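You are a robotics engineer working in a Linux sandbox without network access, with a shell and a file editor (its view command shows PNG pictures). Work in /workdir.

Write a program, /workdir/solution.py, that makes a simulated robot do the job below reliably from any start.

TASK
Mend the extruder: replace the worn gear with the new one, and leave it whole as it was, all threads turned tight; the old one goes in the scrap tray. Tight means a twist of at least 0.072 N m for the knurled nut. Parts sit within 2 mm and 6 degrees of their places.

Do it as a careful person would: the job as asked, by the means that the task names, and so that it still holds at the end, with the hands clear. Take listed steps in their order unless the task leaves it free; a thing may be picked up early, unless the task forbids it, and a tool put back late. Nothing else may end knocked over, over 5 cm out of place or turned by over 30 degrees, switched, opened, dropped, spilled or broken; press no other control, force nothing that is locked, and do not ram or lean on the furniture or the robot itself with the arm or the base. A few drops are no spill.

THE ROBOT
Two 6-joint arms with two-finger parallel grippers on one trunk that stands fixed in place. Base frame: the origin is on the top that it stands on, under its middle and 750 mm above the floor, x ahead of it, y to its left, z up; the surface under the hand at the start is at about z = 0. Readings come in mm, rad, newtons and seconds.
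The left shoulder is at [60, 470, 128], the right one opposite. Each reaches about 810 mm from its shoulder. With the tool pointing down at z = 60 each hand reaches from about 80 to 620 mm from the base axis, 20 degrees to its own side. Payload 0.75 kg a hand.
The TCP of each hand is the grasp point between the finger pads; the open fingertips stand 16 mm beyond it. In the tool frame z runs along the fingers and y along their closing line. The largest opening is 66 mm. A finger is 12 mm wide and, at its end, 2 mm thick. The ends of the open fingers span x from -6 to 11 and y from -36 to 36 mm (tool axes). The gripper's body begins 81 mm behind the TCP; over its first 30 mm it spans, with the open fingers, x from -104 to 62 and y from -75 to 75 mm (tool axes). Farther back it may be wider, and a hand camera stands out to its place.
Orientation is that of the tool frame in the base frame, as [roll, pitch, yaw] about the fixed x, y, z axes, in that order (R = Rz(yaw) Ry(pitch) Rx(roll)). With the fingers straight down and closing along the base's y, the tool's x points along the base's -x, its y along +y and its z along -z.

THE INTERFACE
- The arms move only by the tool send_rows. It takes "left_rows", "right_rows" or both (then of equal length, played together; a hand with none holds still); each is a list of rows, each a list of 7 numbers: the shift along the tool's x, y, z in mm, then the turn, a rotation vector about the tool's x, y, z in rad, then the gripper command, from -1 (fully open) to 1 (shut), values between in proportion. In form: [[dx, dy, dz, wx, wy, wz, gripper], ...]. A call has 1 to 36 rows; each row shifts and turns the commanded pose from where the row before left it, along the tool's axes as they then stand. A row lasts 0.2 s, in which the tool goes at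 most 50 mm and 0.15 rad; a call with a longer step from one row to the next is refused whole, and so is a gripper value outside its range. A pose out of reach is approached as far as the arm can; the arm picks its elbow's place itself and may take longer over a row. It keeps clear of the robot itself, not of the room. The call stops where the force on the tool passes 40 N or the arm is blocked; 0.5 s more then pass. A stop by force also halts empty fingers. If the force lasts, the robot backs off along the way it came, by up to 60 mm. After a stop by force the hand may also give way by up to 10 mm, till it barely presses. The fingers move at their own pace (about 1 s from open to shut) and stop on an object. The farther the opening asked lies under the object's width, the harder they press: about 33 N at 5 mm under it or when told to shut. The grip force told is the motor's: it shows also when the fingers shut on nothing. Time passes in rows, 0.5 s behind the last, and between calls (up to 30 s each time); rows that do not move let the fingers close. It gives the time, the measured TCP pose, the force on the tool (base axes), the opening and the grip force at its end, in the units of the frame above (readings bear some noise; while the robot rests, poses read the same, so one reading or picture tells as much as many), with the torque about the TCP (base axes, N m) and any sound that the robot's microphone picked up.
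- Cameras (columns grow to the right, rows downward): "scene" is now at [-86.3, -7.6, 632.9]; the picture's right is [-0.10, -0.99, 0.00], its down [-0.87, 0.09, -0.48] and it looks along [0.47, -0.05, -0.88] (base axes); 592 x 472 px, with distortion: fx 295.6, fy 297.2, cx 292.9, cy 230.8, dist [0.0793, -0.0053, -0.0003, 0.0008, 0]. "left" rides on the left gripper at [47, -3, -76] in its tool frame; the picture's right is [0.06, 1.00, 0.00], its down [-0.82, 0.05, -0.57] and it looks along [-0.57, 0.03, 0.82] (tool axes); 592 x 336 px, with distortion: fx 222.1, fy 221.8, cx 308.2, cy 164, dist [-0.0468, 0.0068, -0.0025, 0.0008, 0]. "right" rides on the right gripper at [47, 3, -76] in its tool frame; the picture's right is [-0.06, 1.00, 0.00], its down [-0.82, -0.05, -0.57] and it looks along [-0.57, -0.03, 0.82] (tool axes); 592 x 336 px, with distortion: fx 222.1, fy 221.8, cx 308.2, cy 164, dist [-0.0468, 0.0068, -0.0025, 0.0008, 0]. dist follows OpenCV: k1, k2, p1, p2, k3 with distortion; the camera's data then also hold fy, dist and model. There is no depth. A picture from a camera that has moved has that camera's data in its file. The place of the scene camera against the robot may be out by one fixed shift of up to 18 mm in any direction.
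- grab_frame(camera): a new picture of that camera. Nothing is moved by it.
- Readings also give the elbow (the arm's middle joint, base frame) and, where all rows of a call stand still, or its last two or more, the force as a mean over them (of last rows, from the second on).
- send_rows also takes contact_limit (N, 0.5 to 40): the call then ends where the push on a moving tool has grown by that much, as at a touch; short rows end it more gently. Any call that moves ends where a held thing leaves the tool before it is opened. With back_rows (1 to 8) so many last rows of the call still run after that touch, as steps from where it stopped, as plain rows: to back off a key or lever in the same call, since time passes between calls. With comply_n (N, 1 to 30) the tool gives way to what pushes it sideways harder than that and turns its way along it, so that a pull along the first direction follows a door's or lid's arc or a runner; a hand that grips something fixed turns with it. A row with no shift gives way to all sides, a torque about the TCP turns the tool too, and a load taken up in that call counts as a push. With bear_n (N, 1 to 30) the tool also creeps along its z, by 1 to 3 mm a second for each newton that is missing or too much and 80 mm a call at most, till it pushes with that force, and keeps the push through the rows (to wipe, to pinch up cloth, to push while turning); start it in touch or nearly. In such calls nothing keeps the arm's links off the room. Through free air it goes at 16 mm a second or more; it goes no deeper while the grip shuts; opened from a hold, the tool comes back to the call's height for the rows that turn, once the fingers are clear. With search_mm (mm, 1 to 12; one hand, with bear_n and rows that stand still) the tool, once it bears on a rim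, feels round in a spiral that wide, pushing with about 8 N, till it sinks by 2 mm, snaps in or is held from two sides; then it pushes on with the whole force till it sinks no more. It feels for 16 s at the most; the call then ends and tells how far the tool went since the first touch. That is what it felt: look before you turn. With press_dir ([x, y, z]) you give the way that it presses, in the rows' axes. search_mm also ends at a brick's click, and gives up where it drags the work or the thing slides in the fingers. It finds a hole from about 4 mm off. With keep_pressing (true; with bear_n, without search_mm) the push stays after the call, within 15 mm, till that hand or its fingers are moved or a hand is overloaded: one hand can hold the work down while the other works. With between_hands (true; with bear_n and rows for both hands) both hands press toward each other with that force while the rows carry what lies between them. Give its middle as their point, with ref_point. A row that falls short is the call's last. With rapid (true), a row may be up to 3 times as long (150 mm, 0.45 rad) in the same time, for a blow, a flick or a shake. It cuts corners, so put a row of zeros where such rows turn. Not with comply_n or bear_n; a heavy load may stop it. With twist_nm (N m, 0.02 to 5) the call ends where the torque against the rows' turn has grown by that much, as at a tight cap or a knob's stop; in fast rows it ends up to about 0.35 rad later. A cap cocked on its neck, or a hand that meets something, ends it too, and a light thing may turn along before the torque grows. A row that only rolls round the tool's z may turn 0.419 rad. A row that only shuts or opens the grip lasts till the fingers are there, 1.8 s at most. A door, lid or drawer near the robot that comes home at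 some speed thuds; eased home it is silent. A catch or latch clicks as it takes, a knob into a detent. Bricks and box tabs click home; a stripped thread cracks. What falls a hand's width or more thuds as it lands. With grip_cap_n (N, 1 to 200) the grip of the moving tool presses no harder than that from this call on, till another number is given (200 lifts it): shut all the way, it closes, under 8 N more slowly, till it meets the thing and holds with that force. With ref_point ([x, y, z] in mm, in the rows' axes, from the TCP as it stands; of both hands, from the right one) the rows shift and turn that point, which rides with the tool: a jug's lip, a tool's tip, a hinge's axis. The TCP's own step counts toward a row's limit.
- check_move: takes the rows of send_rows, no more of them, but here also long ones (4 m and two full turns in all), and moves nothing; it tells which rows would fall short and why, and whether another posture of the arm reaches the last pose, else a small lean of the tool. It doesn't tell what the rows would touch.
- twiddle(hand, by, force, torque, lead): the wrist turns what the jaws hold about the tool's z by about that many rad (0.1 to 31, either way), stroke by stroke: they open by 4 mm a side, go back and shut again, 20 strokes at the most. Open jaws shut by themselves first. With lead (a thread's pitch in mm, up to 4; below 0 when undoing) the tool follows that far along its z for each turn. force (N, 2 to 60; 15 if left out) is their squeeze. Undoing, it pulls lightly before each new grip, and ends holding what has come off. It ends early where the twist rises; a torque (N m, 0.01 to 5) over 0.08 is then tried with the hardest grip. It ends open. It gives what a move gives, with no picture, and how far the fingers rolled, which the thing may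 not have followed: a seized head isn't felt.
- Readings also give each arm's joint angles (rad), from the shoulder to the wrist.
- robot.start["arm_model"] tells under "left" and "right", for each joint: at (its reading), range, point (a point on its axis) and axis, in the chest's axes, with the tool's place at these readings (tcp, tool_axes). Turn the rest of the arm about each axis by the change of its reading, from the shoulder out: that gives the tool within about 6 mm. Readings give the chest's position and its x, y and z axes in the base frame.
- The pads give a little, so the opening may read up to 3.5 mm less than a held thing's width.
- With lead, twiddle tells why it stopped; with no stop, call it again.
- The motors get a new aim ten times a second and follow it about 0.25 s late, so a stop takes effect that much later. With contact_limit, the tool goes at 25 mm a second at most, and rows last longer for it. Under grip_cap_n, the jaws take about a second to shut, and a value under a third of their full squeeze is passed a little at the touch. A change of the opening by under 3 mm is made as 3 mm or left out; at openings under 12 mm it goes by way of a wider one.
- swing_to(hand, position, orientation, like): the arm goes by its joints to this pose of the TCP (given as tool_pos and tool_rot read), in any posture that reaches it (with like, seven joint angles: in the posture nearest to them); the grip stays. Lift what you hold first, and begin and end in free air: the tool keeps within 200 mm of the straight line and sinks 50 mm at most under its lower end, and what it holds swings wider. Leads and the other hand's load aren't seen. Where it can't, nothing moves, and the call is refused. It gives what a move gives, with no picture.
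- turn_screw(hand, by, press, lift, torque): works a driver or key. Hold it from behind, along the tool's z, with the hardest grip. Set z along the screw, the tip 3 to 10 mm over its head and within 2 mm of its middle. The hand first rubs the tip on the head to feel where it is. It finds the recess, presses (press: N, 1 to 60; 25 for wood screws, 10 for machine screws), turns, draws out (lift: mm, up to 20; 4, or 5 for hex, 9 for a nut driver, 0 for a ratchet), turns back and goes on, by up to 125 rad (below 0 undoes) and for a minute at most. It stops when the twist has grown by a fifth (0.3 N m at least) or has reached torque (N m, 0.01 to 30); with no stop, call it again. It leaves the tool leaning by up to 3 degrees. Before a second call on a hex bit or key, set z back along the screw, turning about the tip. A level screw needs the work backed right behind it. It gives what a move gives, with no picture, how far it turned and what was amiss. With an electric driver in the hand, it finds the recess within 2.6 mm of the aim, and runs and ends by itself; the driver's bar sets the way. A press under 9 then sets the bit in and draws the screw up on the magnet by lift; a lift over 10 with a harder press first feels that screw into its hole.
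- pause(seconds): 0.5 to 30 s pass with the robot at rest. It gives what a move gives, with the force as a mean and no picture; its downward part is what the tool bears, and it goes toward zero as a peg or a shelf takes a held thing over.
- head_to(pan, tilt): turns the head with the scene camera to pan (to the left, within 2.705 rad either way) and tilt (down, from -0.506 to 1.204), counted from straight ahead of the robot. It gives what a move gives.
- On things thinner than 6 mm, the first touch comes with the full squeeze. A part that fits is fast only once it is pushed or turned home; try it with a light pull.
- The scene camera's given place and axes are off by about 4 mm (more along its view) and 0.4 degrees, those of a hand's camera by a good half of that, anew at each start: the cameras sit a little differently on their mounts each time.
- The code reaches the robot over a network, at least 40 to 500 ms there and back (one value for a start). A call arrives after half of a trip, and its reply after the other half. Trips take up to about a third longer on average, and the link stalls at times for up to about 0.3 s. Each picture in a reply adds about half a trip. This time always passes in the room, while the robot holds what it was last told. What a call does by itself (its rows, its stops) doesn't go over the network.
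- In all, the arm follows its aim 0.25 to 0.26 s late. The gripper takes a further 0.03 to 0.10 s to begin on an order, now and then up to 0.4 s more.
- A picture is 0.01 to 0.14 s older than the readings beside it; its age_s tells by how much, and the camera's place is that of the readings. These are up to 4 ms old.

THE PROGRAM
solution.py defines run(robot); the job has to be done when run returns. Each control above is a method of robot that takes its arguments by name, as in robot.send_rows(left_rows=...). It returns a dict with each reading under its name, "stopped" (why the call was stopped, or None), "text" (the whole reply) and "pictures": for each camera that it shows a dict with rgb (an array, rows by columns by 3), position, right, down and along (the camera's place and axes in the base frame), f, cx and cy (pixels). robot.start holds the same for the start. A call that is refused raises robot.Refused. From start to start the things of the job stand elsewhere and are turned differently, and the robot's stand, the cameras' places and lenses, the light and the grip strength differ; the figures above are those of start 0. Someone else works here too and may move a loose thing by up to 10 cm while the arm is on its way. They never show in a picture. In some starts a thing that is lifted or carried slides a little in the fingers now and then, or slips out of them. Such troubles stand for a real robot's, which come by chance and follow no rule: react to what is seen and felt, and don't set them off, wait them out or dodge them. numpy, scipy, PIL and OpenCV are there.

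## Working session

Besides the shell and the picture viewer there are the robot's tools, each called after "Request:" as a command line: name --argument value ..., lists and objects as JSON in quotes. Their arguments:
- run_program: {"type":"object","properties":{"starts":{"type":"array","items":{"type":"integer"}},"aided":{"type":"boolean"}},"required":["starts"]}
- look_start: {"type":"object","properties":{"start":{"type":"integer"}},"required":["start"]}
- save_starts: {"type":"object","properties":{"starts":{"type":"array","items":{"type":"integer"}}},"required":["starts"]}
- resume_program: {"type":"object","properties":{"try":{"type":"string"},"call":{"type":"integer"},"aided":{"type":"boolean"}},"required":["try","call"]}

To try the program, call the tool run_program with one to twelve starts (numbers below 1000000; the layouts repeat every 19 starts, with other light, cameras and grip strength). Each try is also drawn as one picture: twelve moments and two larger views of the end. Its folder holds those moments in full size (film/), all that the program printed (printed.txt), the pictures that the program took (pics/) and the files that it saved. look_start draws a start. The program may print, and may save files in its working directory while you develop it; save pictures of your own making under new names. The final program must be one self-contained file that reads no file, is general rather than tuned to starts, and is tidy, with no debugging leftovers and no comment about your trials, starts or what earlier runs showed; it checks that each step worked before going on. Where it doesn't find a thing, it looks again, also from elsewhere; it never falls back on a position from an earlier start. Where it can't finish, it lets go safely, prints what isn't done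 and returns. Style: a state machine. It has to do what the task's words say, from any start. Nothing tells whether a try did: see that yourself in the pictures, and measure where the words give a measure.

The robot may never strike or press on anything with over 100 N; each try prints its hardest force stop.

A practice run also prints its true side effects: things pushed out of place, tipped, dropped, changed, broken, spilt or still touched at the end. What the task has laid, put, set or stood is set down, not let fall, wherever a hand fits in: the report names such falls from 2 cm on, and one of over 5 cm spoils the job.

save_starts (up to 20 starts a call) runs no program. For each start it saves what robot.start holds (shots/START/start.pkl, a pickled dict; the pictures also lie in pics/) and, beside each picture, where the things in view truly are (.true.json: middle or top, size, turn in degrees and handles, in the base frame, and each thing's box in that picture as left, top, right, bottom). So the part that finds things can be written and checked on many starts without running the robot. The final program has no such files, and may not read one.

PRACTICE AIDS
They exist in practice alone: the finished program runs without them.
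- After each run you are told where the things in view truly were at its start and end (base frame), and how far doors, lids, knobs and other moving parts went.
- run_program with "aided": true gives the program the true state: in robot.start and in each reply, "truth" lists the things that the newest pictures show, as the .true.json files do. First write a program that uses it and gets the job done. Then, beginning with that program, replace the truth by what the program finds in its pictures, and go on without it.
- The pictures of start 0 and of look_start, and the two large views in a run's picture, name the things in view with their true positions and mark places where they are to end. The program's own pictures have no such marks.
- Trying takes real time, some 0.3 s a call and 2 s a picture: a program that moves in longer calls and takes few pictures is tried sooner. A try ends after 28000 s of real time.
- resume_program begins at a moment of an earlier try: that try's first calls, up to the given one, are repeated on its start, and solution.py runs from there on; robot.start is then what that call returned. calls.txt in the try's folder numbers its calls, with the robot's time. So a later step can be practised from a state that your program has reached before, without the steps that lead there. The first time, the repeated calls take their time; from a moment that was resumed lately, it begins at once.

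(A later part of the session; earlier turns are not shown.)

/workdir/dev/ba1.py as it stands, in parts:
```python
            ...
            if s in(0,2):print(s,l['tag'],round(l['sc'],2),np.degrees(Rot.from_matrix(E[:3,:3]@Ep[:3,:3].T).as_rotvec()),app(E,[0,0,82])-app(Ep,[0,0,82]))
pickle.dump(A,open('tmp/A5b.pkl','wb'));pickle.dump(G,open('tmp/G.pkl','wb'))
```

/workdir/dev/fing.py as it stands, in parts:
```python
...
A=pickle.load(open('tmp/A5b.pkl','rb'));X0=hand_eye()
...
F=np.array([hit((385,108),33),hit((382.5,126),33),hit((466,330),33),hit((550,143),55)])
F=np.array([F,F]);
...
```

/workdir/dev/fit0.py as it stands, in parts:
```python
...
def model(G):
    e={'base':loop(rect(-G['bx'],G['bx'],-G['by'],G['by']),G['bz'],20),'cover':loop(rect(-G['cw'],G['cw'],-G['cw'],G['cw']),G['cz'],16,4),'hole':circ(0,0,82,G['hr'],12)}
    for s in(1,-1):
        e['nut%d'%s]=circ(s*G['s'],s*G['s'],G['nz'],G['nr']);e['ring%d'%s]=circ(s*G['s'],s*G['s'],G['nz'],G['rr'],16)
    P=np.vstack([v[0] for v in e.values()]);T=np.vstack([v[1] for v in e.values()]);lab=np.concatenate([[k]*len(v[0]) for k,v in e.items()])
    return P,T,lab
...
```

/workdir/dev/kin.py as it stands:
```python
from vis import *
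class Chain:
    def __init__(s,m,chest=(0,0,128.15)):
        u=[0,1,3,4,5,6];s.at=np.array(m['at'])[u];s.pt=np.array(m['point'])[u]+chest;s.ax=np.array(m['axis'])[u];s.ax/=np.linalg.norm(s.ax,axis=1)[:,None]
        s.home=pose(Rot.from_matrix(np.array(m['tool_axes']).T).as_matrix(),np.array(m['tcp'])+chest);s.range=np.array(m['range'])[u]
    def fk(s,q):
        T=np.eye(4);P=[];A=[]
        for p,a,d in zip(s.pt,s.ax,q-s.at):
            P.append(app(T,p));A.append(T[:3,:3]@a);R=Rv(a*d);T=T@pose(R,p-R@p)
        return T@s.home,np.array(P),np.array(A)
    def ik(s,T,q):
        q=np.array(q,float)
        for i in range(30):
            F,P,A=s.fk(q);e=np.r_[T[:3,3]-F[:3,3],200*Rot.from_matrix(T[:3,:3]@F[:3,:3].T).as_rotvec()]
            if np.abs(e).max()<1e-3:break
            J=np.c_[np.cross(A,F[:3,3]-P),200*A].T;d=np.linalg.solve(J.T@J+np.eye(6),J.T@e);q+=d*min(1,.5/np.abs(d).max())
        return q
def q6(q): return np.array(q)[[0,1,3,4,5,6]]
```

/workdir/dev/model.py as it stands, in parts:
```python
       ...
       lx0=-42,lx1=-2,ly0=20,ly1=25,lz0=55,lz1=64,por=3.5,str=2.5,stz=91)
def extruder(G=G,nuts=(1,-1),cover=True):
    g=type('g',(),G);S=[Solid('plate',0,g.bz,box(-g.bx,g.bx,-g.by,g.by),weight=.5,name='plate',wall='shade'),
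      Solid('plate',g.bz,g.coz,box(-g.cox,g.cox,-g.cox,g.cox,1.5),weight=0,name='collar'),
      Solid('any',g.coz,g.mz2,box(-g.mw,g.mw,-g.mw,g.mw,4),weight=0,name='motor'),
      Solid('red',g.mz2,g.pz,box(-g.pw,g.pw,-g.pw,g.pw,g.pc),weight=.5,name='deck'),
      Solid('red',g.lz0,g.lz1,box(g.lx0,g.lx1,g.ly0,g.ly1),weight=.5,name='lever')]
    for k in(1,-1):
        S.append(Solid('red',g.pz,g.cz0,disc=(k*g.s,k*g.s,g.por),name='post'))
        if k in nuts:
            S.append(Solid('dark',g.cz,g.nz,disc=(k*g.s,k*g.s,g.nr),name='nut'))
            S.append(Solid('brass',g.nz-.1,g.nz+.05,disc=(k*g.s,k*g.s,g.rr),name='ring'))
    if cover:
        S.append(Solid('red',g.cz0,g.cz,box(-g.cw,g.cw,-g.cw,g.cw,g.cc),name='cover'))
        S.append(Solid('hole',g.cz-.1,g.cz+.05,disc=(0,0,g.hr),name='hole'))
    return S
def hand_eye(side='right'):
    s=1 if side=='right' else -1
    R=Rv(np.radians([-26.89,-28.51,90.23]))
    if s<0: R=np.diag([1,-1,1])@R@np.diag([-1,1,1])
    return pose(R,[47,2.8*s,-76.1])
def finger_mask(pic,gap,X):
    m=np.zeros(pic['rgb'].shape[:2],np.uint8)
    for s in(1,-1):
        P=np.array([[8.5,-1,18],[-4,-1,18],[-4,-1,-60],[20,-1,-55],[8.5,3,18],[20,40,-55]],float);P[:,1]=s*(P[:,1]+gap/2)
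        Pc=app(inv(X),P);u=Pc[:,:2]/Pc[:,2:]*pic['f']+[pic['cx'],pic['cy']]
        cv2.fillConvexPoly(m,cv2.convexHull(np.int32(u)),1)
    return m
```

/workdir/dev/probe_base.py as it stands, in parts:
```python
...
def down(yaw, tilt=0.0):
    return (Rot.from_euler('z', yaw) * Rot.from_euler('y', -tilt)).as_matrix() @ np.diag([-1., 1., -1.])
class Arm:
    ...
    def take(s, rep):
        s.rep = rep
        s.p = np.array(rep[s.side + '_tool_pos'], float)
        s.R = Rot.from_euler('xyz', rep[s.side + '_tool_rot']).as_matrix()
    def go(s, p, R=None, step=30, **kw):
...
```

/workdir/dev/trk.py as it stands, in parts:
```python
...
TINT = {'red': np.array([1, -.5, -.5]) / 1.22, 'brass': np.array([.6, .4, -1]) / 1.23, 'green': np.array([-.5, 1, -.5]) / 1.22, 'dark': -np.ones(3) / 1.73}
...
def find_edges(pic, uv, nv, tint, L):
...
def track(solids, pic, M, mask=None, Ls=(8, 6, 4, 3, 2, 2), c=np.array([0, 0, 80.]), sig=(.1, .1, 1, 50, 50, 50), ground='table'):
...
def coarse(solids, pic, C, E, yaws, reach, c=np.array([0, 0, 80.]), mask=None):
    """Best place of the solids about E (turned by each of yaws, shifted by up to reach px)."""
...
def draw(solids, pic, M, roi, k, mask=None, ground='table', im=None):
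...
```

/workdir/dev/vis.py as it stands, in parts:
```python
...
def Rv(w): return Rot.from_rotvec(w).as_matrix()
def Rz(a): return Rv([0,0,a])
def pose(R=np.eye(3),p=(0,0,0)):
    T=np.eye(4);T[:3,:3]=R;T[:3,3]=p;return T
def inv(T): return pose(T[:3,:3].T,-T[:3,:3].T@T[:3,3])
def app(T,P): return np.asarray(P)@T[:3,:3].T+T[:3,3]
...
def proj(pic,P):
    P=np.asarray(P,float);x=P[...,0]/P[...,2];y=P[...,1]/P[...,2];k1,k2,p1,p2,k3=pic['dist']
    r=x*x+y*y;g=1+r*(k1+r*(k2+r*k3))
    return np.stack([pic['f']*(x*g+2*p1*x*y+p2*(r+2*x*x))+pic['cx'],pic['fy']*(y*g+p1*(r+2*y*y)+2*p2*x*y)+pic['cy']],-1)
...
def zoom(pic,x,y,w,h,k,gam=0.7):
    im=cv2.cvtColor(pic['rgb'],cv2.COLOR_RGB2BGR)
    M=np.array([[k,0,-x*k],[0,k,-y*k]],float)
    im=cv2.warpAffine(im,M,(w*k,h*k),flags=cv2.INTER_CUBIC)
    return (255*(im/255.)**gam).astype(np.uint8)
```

```bash
cd /workdir
cat > solution.py <<'E'
import sys;sys.path.insert(0,'/workdir/dev')
from probe_base import *
from kin import *
import io,contextlib
def run(robot):
    a = Arm(robot, 'right'); ch=Chain(robot.start['arm_model']['right'])
    with contextlib.redirect_stdout(io.StringIO()):
        a.go([a.p[0]-70, a.p[1], a.p[2]], down(0))
        a.go([200, -330, 240], down(0.8))
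        a.go([170, -200, 170], down(1.2))
    q0=ch.ik(pose(a.cR,a.cp),q6(a.rep['right_joint angles']));cur=[pose(a.cR,a.cp)]
    def play(qs):
        rows=[]
        for q in qs:
            T=ch.fk(q)[0];D=inv(cur[0])@T;cur[0]=T
            rows.append([float(v) for v in (*D[:3,3],*Rot.from_matrix(D[:3,:3]).as_rotvec(),-1)])
        a.take(robot.send_rows(right_rows=rows));return ch.ik(pose(a.R,a.p),qs[-1])-qs[-1],a.p-cur[0][:3,3]
    rng=np.random.default_rng(0);sg=np.array([1,1,-1,1,1,1.])
    out=[]
    for s in(1,-1,1,-1):
        e,_=play([q0-s*.04,q0-s*.02]+[q0-s*v for v in np.linspace(.02,0,5)]);out.append(f'band {s} {e*1000}')
    for name,amp in (('12x8',np.linspace(12,2,8)),('20x8',np.linspace(20,3,8)),('20x14',np.linspace(20,3,14)),('30x14',np.linspace(30,4,14)),('14x20',np.linspace(14,3,20)),('18x8 slow',np.linspace(18,3,8))):
        E=[];P=[]
        for k in range(5):
            d=rng.choice([-1,1],6)*.025;q1=q0+rng.normal(0,.003,6)
            e,p=play([q1+d,q1+d,q1]+[q1+sg*A*1e-3*(-1)**i for i,A in enumerate(amp) for _ in range(2 if 'slow' in name else 1)]+[q1]);E.append(e*1000);P.append(p)
        out.append(f'{name} mean {np.mean(E,0)} sd {np.std(E,0)} pos {np.mean(P,0)} sd {np.std(P,0)}')
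    print('\n'.join(out))
E
```

```text
(no output)
```

Request:
run_program --starts '[0,5]'

```text
start 0: the program ran to its end; ended at 137 s after 37 calls; force stops 0; side effects: none; picture: runs/006_start0/film.png
truly, at the start (base frame, mm): extruder middle [163.0, -225.0, 46.0], turned -91.0 degrees; extruder cover middle [163.0, -225.0, 77.0], turned -91.0 degrees; new gear middle [226.0, 12.0, 13.0], turned -88.0 degrees; knurled nut middle [148.0, -209.0, 89.0], turned -91.0 degrees; knurled nut middle [178.0, -240.0, 89.0], turned -91.0 degrees; scrap top [205.0, 134.0, 4.0], turned -99.0 degrees; leaflet middle [376.0, -265.0, 169.0], turned -90.0 degrees; soldering iron middle [325.0, -490.0, 39.0], turned -90.0 degrees; cell charger test button middle [330.0, 390.0, 25.0], slid to -0.0 (shut 0.0, open 3.0); cell charger middle [400.0, 390.0, 17.0], turned -90.0 degrees; iron rest middle [300.0, -490.0, 24.0], turned -90.0 degrees; soldering iron cord middle [306.0, -428.0, 6.0]; reflow hot plate start button middle [252.0, 525.0, 28.0], slid to -0.0 (shut 0.0, open 3.0); rough bracket middle [220.0, 470.0, 21.0], turned -90.0 degrees; tip cleaner middle [440.0, -600.0, 20.0], turned -90.0 degrees; bench power supply volts dial middle [399.0, 222.0, 75.0], turned to 0.0 degrees (shut 0.0, open 180.0)
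truly, at the end (base frame, mm): extruder middle [163.0, -225.0, 46.0], turned -91.0 degrees; extruder cover middle [163.0, -225.0, 77.0], turned -91.0 degrees; new gear middle [226.0, 12.0, 13.0], turned -88.0 degrees; knurled nut middle [148.0, -209.0, 89.0], turned -91.0 degrees; knurled nut middle [178.0, -240.0, 89.0], turned -91.0 degrees; scrap top [205.0, 134.0, 4.0], turned -99.0 degrees; leaflet middle [376.0, -265.0, 169.0], turned -90.0 degrees; spares tray middle [228.0, -43.0, 5.0], turned -88.0 degrees; cell charger test button middle [330.0, 390.0, 25.0], slid to -0.0 (shut 0.0, open 3.0); cell charger middle [400.0, 390.0, 17.0], turned -90.0 degrees; reflow hot plate start button middle [252.0, 525.0, 28.0], slid to -0.0 (shut 0.0, open 3.0); rough bracket middle [220.0, 470.0, 21.0], turned -90.0 degrees; insert press knob middle [416.0, -20.0, 230.0], slid to -0.0 (shut 0.0, open 75.0); bench power supply volts dial middle [399.0, 222.0, 75.0], turned to 0.0 degrees (shut 0.0, open 180.0); soldering iron cord middle [306.0, -428.0, 6.0]; bench power supply power switch middle [403.0, 240.0, 28.0], turned to -7.0 degrees (shut -7.0, open 7.0)
truly, parts that move: cell charger test button slides from 0 (shut) to 3 (open) mm: -0 at the start, -0 to -0 on the way, -0 at the end; reflow hot plate start button slides from 0 (shut) to 3 (open) mm: -0 at the start, -0 to -0 on the way, -0 at the end; bench power supply volts dial turns from 0 (shut) to 180 (open) degrees: 0 at the start, 0 to 0 on the way, 0 at the end; bench power supply power switch turns from -7 (shut) to 7 (open) degrees: -7 at the start, -7 to -7 on the way, -7 at the end; insert press knob slides from 0 (shut) to 75 (open) mm: -0 at the start, -0 to -0 on the way, -0 at the end
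band 1 [ -3.39  -7.56   5.2  -15.84  -4.91   0.49]
band -1 [  7.4   12.77  17.02 -11.03   1.15  12.17]
band 1 [ -3.65  -2.98  -1.04 -15.85  -1.3   -2.83]
band -1 [  8.09  13.7   13.08 -10.98   8.18  13.77]
12x8 mean [  4.32   8.02   6.28 -14.48   0.92   7.24] sd [0.76 4.44 3.37 1.42 0.68 1.84] pos [ 0.89 -2.   -4.14] sd [0.26 0.98 0.82]
20x8 mean [  6.25   7.49   6.82 -15.42  -1.22   8.79] sd [1.69 1.29 2.92 1.57 3.68 2.83] pos [ 0.63 -1.61 -4.14] sd [0.67 0.16 0.86]
20x14 mean [  4.17   5.77   9.   -14.51  -1.94   5.25] sd [0.67 1.46 2.09 1.54 2.55 1.5 ] pos [ 0.84 -2.25 -4.28] sd [0.41 0.59 0.57]
30x14 mean [  7.45   6.14   9.12 -14.82  -1.6    7.32] sd [1.65 1.54 2.04 0.91 3.25 1.83] pos [-0.02 -1.99 -4.42] sd [0.38 0.89 0.43]
14x20 mean [  5.15   7.22  10.07 -13.56  -1.85   6.81] sd [2.11 1.54 1.55 1.07 2.39 3.11] pos [ 0.31 -2.29 -5.02] sd [0.69 0.67 0.28]
18x8 slow mean [  6.7    6.34  11.87 -13.05  -5.05   6.47] sd [2.8  3.96 3.56 1.87 2.23 4.46] pos [-0.15 -1.99 -5.29] sd [0.88 1.23 0.7 ]

start 5: the program ran to its end; ended at 145 s after 37 calls; force stops 0; side effects: none; picture: runs/006_start5/film.png
truly, at the start (base frame, mm): extruder middle [210.0, -201.0, 46.0], turned -134.0 degrees; extruder cover middle [210.0, -201.0, 77.0], turned -134.0 degrees; new gear middle [227.0, 23.0, 13.0], turned -97.0 degrees; knurled nut middle [210.0, -179.0, 89.0], turned -134.0 degrees; knurled nut middle [211.0, -223.0, 89.0], turned -134.0 degrees; scrap top [232.0, 138.0, 4.0], turned -90.0 degrees; leaflet middle [376.0, -215.0, 169.0], turned -90.0 degrees; soldering iron middle [325.0, -440.0, 39.0], turned -90.0 degrees; cell charger test button middle [330.0, 440.0, 25.0], slid to -0.0 (shut 0.0, open 3.0); cell charger middle [400.0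, 440.0, 17.0], turned -90.0 degrees; soldering iron cord middle [306.0, -378.0, 6.0]; iron rest middle [300.0, -440.0, 24.0], turned -90.0 degrees; bench power supply volts dial middle [399.0, 272.0, 75.0], turned to 0.0 degrees (shut 0.0, open 180.0); reflow hot plate start button middle [252.0, 575.0, 28.0], slid to -0.0 (shut 0.0, open 3.0); bench power supply power switch middle [403.0, 290.0, 28.0], turned to -7.0 degrees (shut -7.0, open 7.0); rough bracket middle [220.0, 520.0, 21.0], turned -90.0 degrees
truly, at the end (base frame, mm): extruder middle [210.0, -201.0, 46.0], turned -134.0 degrees; extruder cover middle [210.0, -201.0, 77.0], turned -134.0 degrees; new gear middle [227.0, 23.0, 13.0], turned -97.0 degrees; knurled nut middle [210.0, -179.0, 89.0], turned -134.0 degrees; knurled nut middle [211.0, -223.0, 89.0], turned -134.0 degrees; scrap top [232.0, 138.0, 4.0], turned -90.0 degrees; leaflet middle [376.0, -215.0, 169.0], turned -90.0 degrees; spares tray middle [221.0, -31.0, 5.0], turned -97.0 degrees; cell charger test button middle [330.0, 440.0, 25.0], slid to -0.0 (shut 0.0, open 3.0); cell charger middle [400.0, 440.0, 17.0], turned -90.0 degrees; bench power supply volts dial middle [399.0, 272.0, 75.0], turned to 0.0 degrees (shut 0.0, open 180.0); soldering iron cord middle [306.0, -378.0, 6.0]; reflow hot plate start button middle [252.0, 575.0, 28.0], slid to -0.0 (shut 0.0, open 3.0); bench power supply power switch middle [403.0, 290.0, 28.0], turned to -7.0 degrees (shut -7.0, open 7.0); soldering iron middle [325.0, -440.0, 39.0], turned -90.0 degrees; rough bracket middle [220.0, 520.0, 21.0], turned -90.0 degrees
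truly, parts that move: cell charger test button slides from 0 (shut) to 3 (open) mm: -0 at the start, -0 to -0 on the way, -0 at the end; bench power supply volts dial turns from 0 (shut) to 180 (open) degrees: 0 at the start, 0 to 0 on the way, 0 at the end; reflow hot plate start button slides from 0 (shut) to 3 (open) mm: -0 at the start, -0 to -0 on the way, -0 at the end; bench power supply power switch turns from -7 (shut) to 7 (open) degrees: -7 at the start, -7 to -7 on the way, -7 at the end
band 1 [ -2.28  -5.61   2.27 -15.83  -5.89   2.61]
band -1 [ 7.91 15.86 10.44 -8.92  3.66 13.2 ]
band 1 [ -3.79  -0.82  -1.82 -15.8   -4.73  -5.92]
band -1 [  6.58  15.07  10.15 -11.16   0.67   6.37]
12x8 mean [  4.43   7.8    4.13 -12.39  -0.1    6.12] sd [0.8  3.56 3.04 0.54 2.05 2.  ] pos [ 0.77 -1.12 -3.46] sd [0.19 0.96 0.96]
20x8 mean [  4.6    7.88   4.22 -13.57   0.58   5.92] sd [2.07 1.82 2.2  0.74 1.54 1.53] pos [ 0.88 -1.33 -3.5 ] sd [0.61 0.63 0.51]
20x14 mean [  7.99   5.06   7.12 -13.02   1.33   9.31] sd [2.13 0.88 1.51 1.47 1.52 3.26] pos [-0.52 -1.89 -3.52] sd [0.5  0.32 0.41]
30x14 mean [  6.77   7.66   6.87 -12.31  -3.03   6.91] sd [1.61 1.63 1.42 0.96 1.33 1.75] pos [ 0.06 -1.01 -4.22] sd [0.61 0.56 0.31]
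14x20 mean [  7.52   8.09   6.29 -12.3   -2.91   8.52] sd [0.51 1.1  0.93 0.61 1.06 1.42] pos [-0.09 -0.77 -4.18] sd [0.14 0.37 0.31]
18x8 slow mean [  6.4    7.3    5.53 -10.74  -3.08   5.63] sd [1.16 2.06 2.36 0.56 0.98 3.48] pos [ 0.   -0.61 -3.73] sd [0.4  0.75 0.36]
```

```bash
cd /workdir; cat runs/006_start*/printed.txt
```

```text
band 1 [ -3.39  -7.56   5.2  -15.84  -4.91   0.49]
band -1 [  7.4   12.77  17.02 -11.03   1.15  12.17]
band 1 [ -3.65  -2.98  -1.04 -15.85  -1.3   -2.83]
band -1 [  8.09  13.7   13.08 -10.98   8.18  13.77]
12x8 mean [  4.32   8.02   6.28 -14.48   0.92   7.24] sd [0.76 4.44 3.37 1.42 0.68 1.84] pos [ 0.89 -2.   -4.14] sd [0.26 0.98 0.82]
20x8 mean [  6.25   7.49   6.82 -15.42  -1.22   8.79] sd [1.69 1.29 2.92 1.57 3.68 2.83] pos [ 0.63 -1.61 -4.14] sd [0.67 0.16 0.86]
20x14 mean [  4.17   5.77   9.   -14.51  -1.94   5.25] sd [0.67 1.46 2.09 1.54 2.55 1.5 ] pos [ 0.84 -2.25 -4.28] sd [0.41 0.59 0.57]
30x14 mean [  7.45   6.14   9.12 -14.82  -1.6    7.32] sd [1.65 1.54 2.04 0.91 3.25 1.83] pos [-0.02 -1.99 -4.42] sd [0.38 0.89 0.43]
14x20 mean [  5.15   7.22  10.07 -13.56  -1.85   6.81] sd [2.11 1.54 1.55 1.07 2.39 3.11] pos [ 0.31 -2.29 -5.02] sd [0.69 0.67 0.28]
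18x8 slow mean [  6.7    6.34  11.87 -13.05  -5.05   6.47] sd [2.8  3.96 3.56 1.87 2.23 4.46] pos [-0.15 -1.99 -5.29] sd [0.88 1.23 0.7 ]
band 1 [ -2.28  -5.61   2.27 -15.83  -5.89   2.61]
band -1 [ 7.91 15.86 10.44 -8.92  3.66 13.2 ]
band 1 [ -3.79  -0.82  -1.82 -15.8   -4.73  -5.92]
band -1 [  6.58  15.07  10.15 -11.16   0.67   6.37]
12x8 mean [  4.43   7.8    4.13 -12.39  -0.1    6.12] sd [0.8  3.56 3.04 0.54 2.05 2.  ] pos [ 0.77 -1.12 -3.46] sd [0.19 0.96 0.96]
20x8 mean [  4.6    7.88   4.22 -13.57   0.58   5.92] sd [2.07 1.82 2.2  0.74 1.54 1.53] pos [ 0.88 -1.33 -3.5 ] sd [0.61 0.63 0.51]
20x14 mean [  7.99   5.06   7.12 -13.02   1.33   9.31] sd [2.13 0.88 1.51 1.47 1.52 3.26] pos [-0.52 -1.89 -3.52] sd [0.5  0.32 0.41]
30x14 mean [  6.77   7.66   6.87 -12.31  -3.03   6.91] sd [1.61 1.63 1.42 0.96 1.33 1.75] pos [ 0.06 -1.01 -4.22] sd [0.61 0.56 0.31]
14x20 mean [  7.52   8.09   6.29 -12.3   -2.91   8.52] sd [0.51 1.1  0.93 0.61 1.06 1.42] pos [-0.09 -0.77 -4.18] sd [0.14 0.37 0.31]
18x8 slow mean [  6.4    7.3    5.53 -10.74  -3.08   5.63] sd [1.16 2.06 2.36 0.56 0.98 3.48] pos [ 0.   -0.61 -3.73] sd [0.4  0.75 0.36]
```

```bash
cd /workdir
python3 - <<'E'
import pickle,re
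G=pickle.load(open('tmp/G.pkl','rb'))
G.update(bx=45,by=35,bz=10.3,lz0=56,lz1=61.5,ly0=21.9,ly1=28,cz0=73.5)
s=open('dev/model.py').read()
a=s.index('G=dict');b=s.index('def extruder')
s=s[:a]+'G=dict('+', '.join(f'{k}={round(float(v),2)}' for k,v in G.items())+')\n'+s[b:]
open('dev/model.py','w').write(s);print(s[a:a+500])
E
cat > dev/arm.py <<'E'
from model import *
from kin import *
import pickle
np.set_printoptions(precision=2,suppress=True,linewidth=200)
FINGER=np.array([[17.87,24.7,-34.5],[8.6,.23,16],[-1.37,-.1,15.07],[-27.15,7.1,-54.2]])
def rotvec(R): return Rot.from_matrix(R).as_rotvec()
def hand(p,heading): return pose(Rz(heading)@np.diag([-1.,1,-1]),p)
def finger_edges(gap):
    P,T=[],[]
    for s in(1,-1):
        for a,b,f in zip(FINGER,FINGER[1:],(np.linspace(.35,.96,30),np.linspace(.25,.75,8),np.linspace(.03,.85,40))):
            P.append((a+f[:,None]*(b-a)+[0,gap/2,0])*[1,s,1]);T.append(np.tile((b-a)*[s,1,s]/np.linalg.norm(b-a),(len(f),1)))
    return np.vstack(P),np.vstack(T)
def fit_eye(views,X0):
    x=np.zeros(6);sig=np.r_[[.005]*3,3,3,2];make=lambda x:pose(Rv(x[:3])@X0[:3,:3],X0[:3,3]+x[3:])
    for L in(12,10,8,6,4,3,2,2):
        obs=[]
        for v in views:
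            P,T=finger_edges(v['gap']);M=inv(make(x));pic=v['pic'];uv=proj(pic,app(M,P));t=proj(pic,app(M,P+.1*T))-uv;nv=np.c_[t[:,1],-t[:,0]]/np.linalg.norm(t,axis=1)[:,None]
            q,w=find_edges(pic,uv,nv,np.tile(TINT['dark'],(len(P),1)),L);obs.append((pic,P,q,nv,w))
        res=lambda x:np.concatenate([((proj(pic,app(inv(make(x)),P))-q)*nv).sum(1) for pic,P,q,nv,w in obs]);w=np.concatenate([o[4] for o in obs])>.9
        for it in range(3):
            r=res(x);J=np.array([(res(x+d)-r)/d.sum() for d in np.diag([1e-4]*3+[1e-2]*3)]).T;W=w/(1+(r/(L/5))**2)/(L/2)**2/len(views)
            x=x-np.linalg.solve(J.T@(W[:,None]*J)+np.diag(sig**-2),J.T@(W*r)+x/sig**2)
    return make(x),float((w&(np.abs(res(x))<.5)).mean())
class Arm:
    def __init__(s,robot,side):
        s.robot,s.side=robot,side;s.chain=Chain(robot.start['arm_model'][side],robot.start['chest position'])
        s.offset=np.zeros(6);s.droop=np.zeros(6);s.eye=hand_eye(side);s.grip=-1;s.take(robot.start);s.aim=s.q.copy();s.log=[]
    def __getstate__(s): return {k:v for k,v in s.__dict__.items() if k not in('robot','log')}
    def take(s,rep):
        g=lambda k:rep[s.side+'_'+k]
        s.rep={k:v for k,v in rep.items() if k!='pictures'};s.q=s.chain.ik(pose(Rot.from_euler('xyz',g('tool_rot')).as_matrix(),g('tool_pos')),q6(g('joint angles')))
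        s.gap,s.force,s.moment=g('finger_gap'),np.array(g('contact_force')),np.array(g('moment'));return rep
    def tool(s): return s.chain.fk(s.q+s.offset)[0]
    def aimed(s): return s.chain.fk(s.aim+s.droop+s.offset)[0]
    def play(s,qs,**kw):
        for k in range(0,len(qs),36):
            T=s.chain.fk(s.aim)[0];rows=[]
            for q in qs[k:k+36]:
                U=s.chain.fk(q)[0];D=inv(T)@U;T=U;rows.append([float(v) for v in(*D[:3,3],*rotvec(D[:3,:3]),s.grip)])
            rep=s.take(s.robot.send_rows(**{s.side+'_rows':rows},**kw));s.aim=q
            if rep['stopped']:
                print('stopped:',rep['stopped']);s.aim=s.q-s.droop;break
        return rep
    def path(s,T,pace=25):
        A=s.aimed();w=rotvec(T[:3,:3]@A[:3,:3].T);d=T[:3,3]-A[:3,3];n=int(max(1,np.ceil(np.linalg.norm(d)/pace),np.ceil(np.linalg.norm(w)/.12)))
        q=s.aim+s.droop+s.offset;qs=[]
        for f in np.arange(1,n+1)/n:
            q=s.chain.ik(pose(Rv(w*f)@A[:3,:3],A[:3,3]+f*d),q);qs.append(q-s.droop-s.offset)
        return qs
    def move(s,T,pace=25,**kw): return s.play(s.path(T,pace),**kw)
    def shake(s,q,n=12):
        return [q+np.array([1,1.4,-1,.6,.7,1])*A*(-1)**i for i,A in enumerate(np.linspace(.013,.003,n))]+[q]
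    def settle(s,T,tol=.4,tries=5,pace=25,at=(0,0,10)):
        for k in range(tries):
            qs=s.path(T,pace);s.play(qs+s.shake(qs[-1]));s.droop+=(s.q-s.aim-s.droop)*(1 if k==0 else .6)
            e=app(s.tool(),at)-app(T,at)
            if np.hypot(*e[:2])<tol and abs(e[2])<2.5*tol:break
        print('settle',k+1,e,np.degrees(rotvec(s.tool()[:3,:3]@T[:3,:3].T)))
    def jaws(s,gap,**kw):
        s.grip=float(np.clip(1-gap/33,-1,1));return s.play([s.aim]*2,**kw)
    def look(s,tag=''):
        s.take(s.robot.pause(seconds=.5));r=s.robot.grab_frame(camera=s.side)
        v=dict(tag=tag,pic=r['pictures'][s.side],q=s.q.copy(),gap=s.gap,truth=r.get('truth'),T=s.tool(),X=s.eye);s.log.append(v);return v
    def cam(s,v): return s.chain.fk(v['q']+s.offset)[0]@s.eye
    def mask(s,v): return finger_mask(v['pic'],v['gap'],s.eye)
    def save(s,name='log.pkl',**k):
        for v in s.log:v['pic'].pop('ch',0)
        pickle.dump(dict(log=s.log,arm=s,**k),open(name,'wb'))
TOP=np.array([0,0,80.])
def calibrate(a,views,E):
    good=[v for v in views if v['sc']>.75]
    def make(x): return pose(Rz(x[6]),[x[7],x[8],x[9]]),pose(Rv(x[10:13])@a.eye[:3,:3],a.eye[:3,3]+x[13:16])
    def f(x):
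        E,X=make(x);r=[]
        for v in good:
            D=inv(v['M'])@inv(a.chain.fk(v['q']+x[:6])[0]@X)@E;r.append(np.r_[(app(D,TOP)-TOP)/[.3,.3,.5],rotvec(D[:3,:3])/.004])
        return np.r_[np.ravel(r),x[:6]/np.radians([.3,.7,.7,4,4,4]),x[9]/1.5,x[10:13]/.002,x[13:16]/.25]
    r=least_squares(f,np.r_[a.offset,np.arctan2(E[1,0],E[0,0]),E[:2,3],np.zeros(7)],x_scale='jac',loss='soft_l1');a.offset=r.x[:6];E,X=make(r.x)
    print('calib',len(good),np.degrees(a.offset),'E',E[:3,3],np.degrees(r.x[6]).round(1),'dX',r.x[13:16],'rms',r.fun[:6*len(good)].reshape(-1,6).std(0));return E,X
def sight(a,S,E,tag='',reach=15,yaws=(0,),Ls=(6,4,3,2,2),sig=(.1,.1,1,50,50,50)):
    v=a.look(tag);C=a.cam(v);m=a.mask(v);best=(None,-1)
    for _,Ec in (coarse(S,v['pic'],C,E,yaws,reach)[:4] if reach else [(0,E)]):
        r=track(S,v['pic'],inv(C)@Ec,m,Ls,sig=sig)
        if r[1]>best[1]:best=r
    v['M'],v['sc']=best;D=inv(E)@C@v['M'];print('sight',tag,round(v['sc'],2),app(D,TOP)-TOP,np.degrees(rotvec(D[:3,:3])));return v,C@v['M']
def level(E):
    return pose(Rz(np.arctan2(E[1,0],E[0,0])),app(E,TOP)-TOP)
def survey(a,e):
    S=extruder();p=a.tool()[:3,3];a.move(hand([p[0]-70,p[1],p[2]],0));a.move(hand([200,-330,240],.8))
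    h=np.arctan2(e[1]+470,e[0]-60);a.move(hand([e[0]-20,e[1]-10,165],h+.3));views=[]
    v,E=sight(a,S,pose(p=[e[0],e[1],0]),'first',60,np.radians(np.arange(0,360,8)),(8,8,6,6,4,3,2,2));views.append(v)
    c=app(E,TOP)
    for dh,fw,sd,z in((0,0,0,60),(1.0,0,0,55),(2.0,-10,0,55),(1,-45,0,65),(.3,-10,35,60),(.3,-10,-35,60),(-.8,0,0,55)):
        a.move(hand(c+Rz(h+dh)@[fw,sd,z],h+dh));v,F=sight(a,S,E,'cal');views.append(v)
        if v['sc']>.8:E=F
    a.eye,sc=fit_eye(views,a.eye);print('eye',a.eye[:3,3],sc)
    E,a.eye=calibrate(a,views,E);return E,views
E
cat > solution.py <<'E'
import sys;sys.path.insert(0,'/workdir/dev')
from arm import *
def run(robot):
    T = {t['name']: t for t in robot.start['truth']}
    a=Arm(robot,'right');E,views=survey(a,T['extruder']['centre']);S=extruder()
    h=np.radians(100);a.jaws(32)
    n=np.array([-15.5,-15.5,0])
    a.settle(hand(app(E,n+[0,0,125]),h),1.0)
    v,F=sight(a,S,E,'hover',0,Ls=(4,3,2,2));E=level(F)
    a.settle(hand(app(E,n+[0,0,100.5]),h),pace=8)
    v,F=sight(a,S,E,'at',0,Ls=(4,3,2,2))
    a.save(E=E)
    for k in range(5):
        r=a.take(robot.twiddle(hand='right',by=-15 if k else -3,lead=-0.8,force=25))
        print([l for l in r['text'].split('\n') if not l.startswith(('left','chest','head'))]); print(app(inv(E),a.tool()[:3,3]))
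        v=a.look('tw');print([(t['name'],t['centre'],t['yaw']) for t in v['truth'] if t['name'] in('knurled nut','extruder')])
        if a.gap<19:break
    a.save(E=E)
E
```

```text
G=dict(bx=45.0, by=35.0, bz=10.3, cox=26.0, coz=18.0, mw=21.0, mz1=40.0, mz2=50.95, pz=53.0, pw=20.95, pc=2.0, cw=20.81, cc=2.01, cz0=73.5, cz=82.0, s=15.5, nr=8.5, nz=96.59, rr=4.41, hr=2.7, lx0=-43.73, lx1=-4.02, ly0=21.9, ly1=28.0, lz0=56.0, lz1=61.5, por=3.5, str=2.5, stz=91.0)
def extruder(G=G,nuts=(1,-1),cover=True):
    g=type('g',(),G);S=[Solid('plate',0,g.bz,box(-g.bx,g.bx,-g.by,g.by),weight=.5,name='plate',wall='shade'),
      Solid('plate',g.bz,g.coz,box(-g.cox,g.cox,-g.cox,g.cox,1.5)
```

Request:
run_program --starts '[0]' --aided true

```text
start 0: the program ran to its end; ended at 325 s after 52 calls; force stops 0; side effects: ex nut0 is still touched; picture: runs/007_start0/film.png
truly, at the start (base frame, mm): extruder middle [163.0, -225.0, 46.0], turned -91.0 degrees; extruder cover middle [163.0, -225.0, 77.0], turned -91.0 degrees; new gear middle [226.0, 12.0, 13.0], turned -88.0 degrees; knurled nut middle [148.0, -209.0, 89.0], turned -91.0 degrees; knurled nut middle [178.0, -240.0, 89.0], turned -91.0 degrees; scrap top [205.0, 134.0, 4.0], turned -99.0 degrees; leaflet middle [376.0, -265.0, 169.0], turned -90.0 degrees; soldering iron middle [325.0, -490.0, 39.0], turned -90.0 degrees; cell charger test button middle [330.0, 390.0, 25.0], slid to -0.0 (shut 0.0, open 3.0); cell charger middle [400.0, 390.0, 17.0], turned -90.0 degrees; iron rest middle [300.0, -490.0, 24.0], turned -90.0 degrees; soldering iron cord middle [306.0, -428.0, 6.0]; reflow hot plate start button middle [252.0, 525.0, 28.0], slid to -0.0 (shut 0.0, open 3.0); rough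 bracket middle [220.0, 470.0, 21.0], turned -90.0 degrees; tip cleaner middle [440.0, -600.0, 20.0], turned -90.0 degrees; bench power supply volts dial middle [399.0, 222.0, 75.0], turned to 0.0 degrees (shut 0.0, open 180.0)
truly, at the end (base frame, mm): extruder middle [161.0, -223.0, 46.0], turned -91.0 degrees; extruder cover middle [161.0, -223.0, 77.0], turned -91.0 degrees; new gear middle [226.0, 12.0, 13.0], turned -88.0 degrees; knurled nut middle [146.0, -208.0, 90.0], turned -42.0 degrees; scrap top [205.0, 134.0, 4.0], turned -99.0 degrees; spares tray middle [228.0, -43.0, 5.0], turned -88.0 degrees; cell charger test button middle [330.0, 390.0, 25.0], slid to -0.0 (shut 0.0, open 3.0); cell charger middle [400.0, 390.0, 17.0], turned -90.0 degrees; leaflet middle [376.0, -265.0, 169.0], turned -90.0 degrees; reflow hot plate start button middle [252.0, 525.0, 28.0], slid to -0.0 (shut 0.0, open 3.0); soldering iron cord middle [306.0, -428.0, 6.0]; rough bracket middle [220.0, 470.0, 21.0], turned -90.0 degrees; bench power supply volts dial middle [399.0, 222.0, 75.0], turned to 0.0 degrees (shut 0.0, open 180.0); bench power supply power switch middle [403.0, 240.0, 28.0], turned to -7.0 degrees (shut -7.0, open 7.0); pasted board middle [225.0, 350.0, 6.0], turned -86.0 degrees; soldering iron middle [325.0, -490.0, 39.0], turned -90.0 degrees
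truly, parts that move: cell charger test button slides from 0 (shut) to 3 (open) mm: -0 at the start, -0 to -0 on the way, -0 at the end; reflow hot plate start button slides from 0 (shut) to 3 (open) mm: -0 at the start, -0 to -0 on the way, -0 at the end; bench power supply volts dial turns from 0 (shut) to 180 (open) degrees: 0 at the start, 0 to 0 on the way, 0 at the end; bench power supply power switch turns from -7 (shut) to 7 (open) degrees: -7 at the start, -7 to -7 on the way, -7 at the end

sight hover 0.94 [ 0.24 -0.16  0.19] [ 0.34 -0.77 -0.16]
settle 5 [-0.17 -1.63  0.03] [-0.16  0.05 -0.06]
sight at 0.85 [-0.18 -0.23 -0.44] [ 0.22 -0.77 -0.13]
['time: 116.2', 'right_tool_pos: [143.9, -216.4, 102.8]', 'right_tool_rot: [3.122, 0.086, -0.433]', 'right_contact_force: [-0.3, 1.7, -0.1]', 'right_mean force: [0.28, 1.12, 0.33]', 'right_moment: [-0.03, 0.01, -0.04]', 'right_finger_gap: 65.9', 'right_finger_force: 0.1', 'right_joint angles: [1.187, -0.195, 0.0, 2.222, 0.094, 1.131, -1.564]', 'right_elbow: [60.2, -469.9, 434.2]', 'fingers rolled: -3.002', 'strokes: 3']
[-16.17 -16.86  99.14]
[('extruder', [162.0, -225.0, 46.0], -90.0), ('knurled nut', [147.0, -209.0, 89.0], 79.0), ('knurled nut', [178.0, -240.0, 89.0], -97.0)]
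['time: 185.8', 'right_tool_pos: [139.9, -215.8, 101.4]', 'right_tool_rot: [-3.084, 0.044, 1.103]', 'right_contact_force: [-1.9, 2.2, -0.3]', 'right_mean force: [-0.86, 2.06, -0.63]', 'right_moment: [0.03, 0.0, 0.14]', 'right_finger_gap: 65.3', 'right_finger_force: 0.0', 'right_joint angles: [1.22, -0.182, 0.0, 2.211, 0.068, 1.148, -3.054]', 'right_elbow: [62.0, -466.1, 434.0]', 'fingers rolled: -4.206', 'strokes: 3']
[-17.31 -20.93  97.95]
[('extruder', [162.0, -224.0, 46.0], -90.0), ('knurled nut', [146.0, -209.0, 90.0], -35.0), ('knurled nut', [177.0, -240.0, 89.0], -108.0)]
['time: 257.8', 'right_tool_pos: [138.7, -218.0, 100.5]', 'right_tool_rot: [-3.114, 0.061, 1.143]', 'right_contact_force: [0.2, -2.0, -0.1]', 'right_mean force: [-0.01, -1.37, 0.04]', 'right_moment: [0.09, 0.02, 0.0]', 'right_finger_gap: 65.9', 'right_finger_force: 0.1', 'right_joint angles: [1.244, -0.173, 0.0, 2.206, 0.037, 1.166, -3.056]', 'right_elbow: [62.2, -463.1, 434.0]', 'fingers rolled: -0.052', 'strokes: 3']
[-15.67 -22.03  97.35]
[('extruder', [162.0, -224.0, 46.0], -90.0), ('knurled nut', [146.0, -209.0, 90.0], -33.0), ('knurled nut', [177.0, -240.0, 89.0], -106.0)]
['time: 323.4', 'right_tool_pos: [128.0, -219.2, 100.5]', 'right_tool_rot: [-3.134, -0.061, -2.993]', 'right_contact_force: [-2.4, -0.5, 1.6]', 'right_moment: [-0.1, -0.02, -0.09]', 'right_finger_gap: 0.0', 'right_finger_force: 8.6', 'right_joint angles: [1.265, -0.202, 0.0, 2.236, 0.059, 1.141, 1.091]', 'right_elbow: [58.9, -472.0, 434.0]', 'fingers rolled: -0.017', 'strokes: 1', 'stopped: the grip shut on nothing']
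[-14.2  -32.89  97.36]
[('extruder', [161.0, -223.0, 46.0], -91.0), ('knurled nut', [146.0, -208.0, 90.0], -42.0), ('knurled nut', [176.0, -239.0, 89.0], -89.0)]
```

```bash
cd /workdir; cat $(ls -d runs/* | tail -1)/printed.txt | cut -c1-900
```

```text
sight first 0.96 [-13.33 -11.05  -0.12] [ -4.12   3.51 -88.18]
sight cal 0.97 [-1.08  2.43  0.89] [-0.44  0.1  -0.28]
sight cal 0.96 [ 0.68  1.7  -0.16] [ 0.5   0.11 -0.29]
sight cal 0.98 [-0.16  1.78  1.04] [-0.45  0.21 -0.  ]
sight cal 0.96 [-1.64 -5.89  0.55] [0.19 0.55 0.16]
sight cal 0.94 [ 1.96  3.5  -5.  ] [ 0.47 -1.45 -0.03]
sight cal 0.96 [-1.36 -2.48  6.  ] [-0.49  1.22  0.21]
sight cal 0.98 [-0.65  1.72 -2.11] [-0.31 -0.92 -0.23]
eye [ 46.06   1.23 -76.52] 0.9278846153846154
calib 8 [ 0.    0.99 -0.34 -5.11 -2.29  5.79] E [ 178.42 -230.78   -0.36] -92.9 dX [-0.06  0.12 -0.01] rms [0.71 0.61 0.68 1.01 0.39 0.48]
settle 4 [0.58 0.72 1.03] [ 0.03 -0.04 -0.07]
sight hover 0.94 [ 0.24 -0.16  0.19] [ 0.34 -0.77 -0.16]
settle 5 [-0.17 -1.63  0.03] [-0.16  0.05 -0.06]
sight at 0.85 [-0.18 -0.23 -0.44] [ 0.22 -0.77 -0.13]
['time: 116.2', 'right_tool_pos: [143.9, -216.4, 102.8]', 'right_tool_rot: [3.122, 0.086, -0.433]', 'right_contact_force: [-0.3, 1.7, -0.1]', 'right_mean force: [0.28, 1.12, 0.33]', 'right_moment: [-0.03, 0.01, -0.04]', 'right_finger_gap: 65.9', 'right_finger_force: 0.1', 'right_joint angles: [1.187, -0.195, 0.0, 2.222, 0.094, 1.131, -1.564]', 'right_elbow: [60.2, -469.9, 434.2]', 'fingers rolled: -3.002', 'strokes: 3']
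[-16.17 -16.86  99.14]
[('extruder', [162.0, -225.0, 46.0], -90.0), ('knurled nut', [147.0, -209.0, 89.0], 79.0), ('knurled nut', [178.0, -240.0, 89.0], -97.0)]
['time: 185.8', 'right_tool_pos: [139.9, -215.8, 101.4]', 'right_tool_rot: [-3.084, 0.044, 1.103]', 'right_contact_force: [-1.9, 2.2, -0.3]', 'right_mean force: [-0.86, 2.06, -0.63]', 'right_moment: [0.03, 0.0, 0.14]', 'right_finger_gap: 65.3', 'right_finger_force: 0.0', 'right_joint angles: [1.22, -0.182, 0.0, 2.211, 0.068, 1.148, -3.054]', 'right_elbow: [62.0, -466.1, 434.0]', 'fingers rolled: -4.206', 'strokes: 3']
[-17.31 -20.93  97.95]
[('extruder', [162.0, -224.0, 46.0], -90.0), ('knurled nut', [146.0, -209.0, 90.0], -35.0), ('knurled nut', [177.0, -240.0, 89.0], -108.0)]
['time: 257.8', 'right_tool_pos: [138.7, -218.0, 100.5]', 'right_tool_rot: [-3.114, 0.061, 1.143]', 'right_contact_force: [0.2, -2.0, -0.1]', 'right_mean force: [-0.01, -1.37, 0.04]', 'right_moment: [0.09, 0.02, 0.0]', 'right_finger_gap: 65.9', 'right_finger_force: 0.1', 'right_joint angles: [1.244, -0.173, 0.0, 2.206, 0.037, 1.166, -3.056]', 'right_elbow: [62.2, -463.1, 434.0]', 'fingers rolled: -0.052', 'strokes: 3']
[-15.67 -22.03  97.35]
[('extruder', [162.0, -224.0, 46.0], -90.0), ('knurled nut', [146.0, -209.0, 90.0], -33.0), ('knurled nut', [177.0, -240.0, 89.0], -106.0)]
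['time: 323.4', 'right_tool_pos: [128.0, -219.2, 100.5]', 'right_tool_rot: [-3.134, -0.061, -2.993]', 'right_contact_force: [-2.4, -0.5, 1.6]', 'right_moment: [-0.1, -0.02, -0.09]', 'right_finger_gap: 0.0', 'right_finger_force: 8.6', 'right_joint angles: [1.265, -0.202, 0.0, 2.236, 0.059, 1.141, 1.091]', 'right_elbow: [58.9, -472.0, 434.0]', 'fingers rolled: -0.017', 'strokes: 1', 'stopped: the grip shut on nothing']
[-14.2  -32.89  97.36]
[('extruder', [161.0, -223.0, 46.0], -91.0), ('knurled nut', [146.0, -208.0, 90.0], -42.0), ('knurled nut', [176.0, -239.0, 89.0], -89.0)]
```

```bash
cd /workdir; tail -22 runs/007_start0/calls.txt | tr '\n' ';'; cat > dev/show.py <<'E'
import sys;sys.path.insert(0,'/workdir/dev')
from arm import *
def sheet(ims,n,path='/workdir/tmp/a.png'):
    ims=list(ims)
    while len(ims)%n:ims.append(ims[0]*0)
    cv2.imwrite(path,np.vstack([np.hstack(ims[i:i+n]) for i in range(0,len(ims),n)]))
def tag(im,t):
    cv2.putText(im,str(t),(4,14),0,.5,(0,255,255),1,cv2.LINE_AA);return im
E
python3 - <<'E'
import sys;sys.path.insert(0,'/workdir/dev')
from show import *
D=pickle.load(open('runs/007_start0/log.pkl','rb'));L=D['log'];a=D['arm']
ims=[]
for v in L[8:]:
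    ims.append(draw(extruder(),v['pic'],v['M'],(200,20,210,190),2,a.mask(v)) if 'M' in v else zoom(v['pic'],200,20,210,190,2))
sheet(ims,3)
E
```

```text
31 50.5 s send_rows;32 51.7 s pause;33 51.8 s grab_frame;34 56.0 s send_rows;35 59.4 s send_rows;36 62.9 s send_rows;37 66.3 s send_rows;38 69.8 s send_rows;39 70.9 s pause;40 71.0 s grab_frame;41 116.2 s twiddle;42 117.3 s pause;43 117.4 s grab_frame;44 185.8 s twiddle;45 187.0 s pause;46 187.2 s grab_frame;47 257.8 s twiddle;48 258.9 s pause;49 259.1 s grab_frame;50 323.4 s twiddle;51 324.6 s pause;52 324.7 s grab_frame;
```

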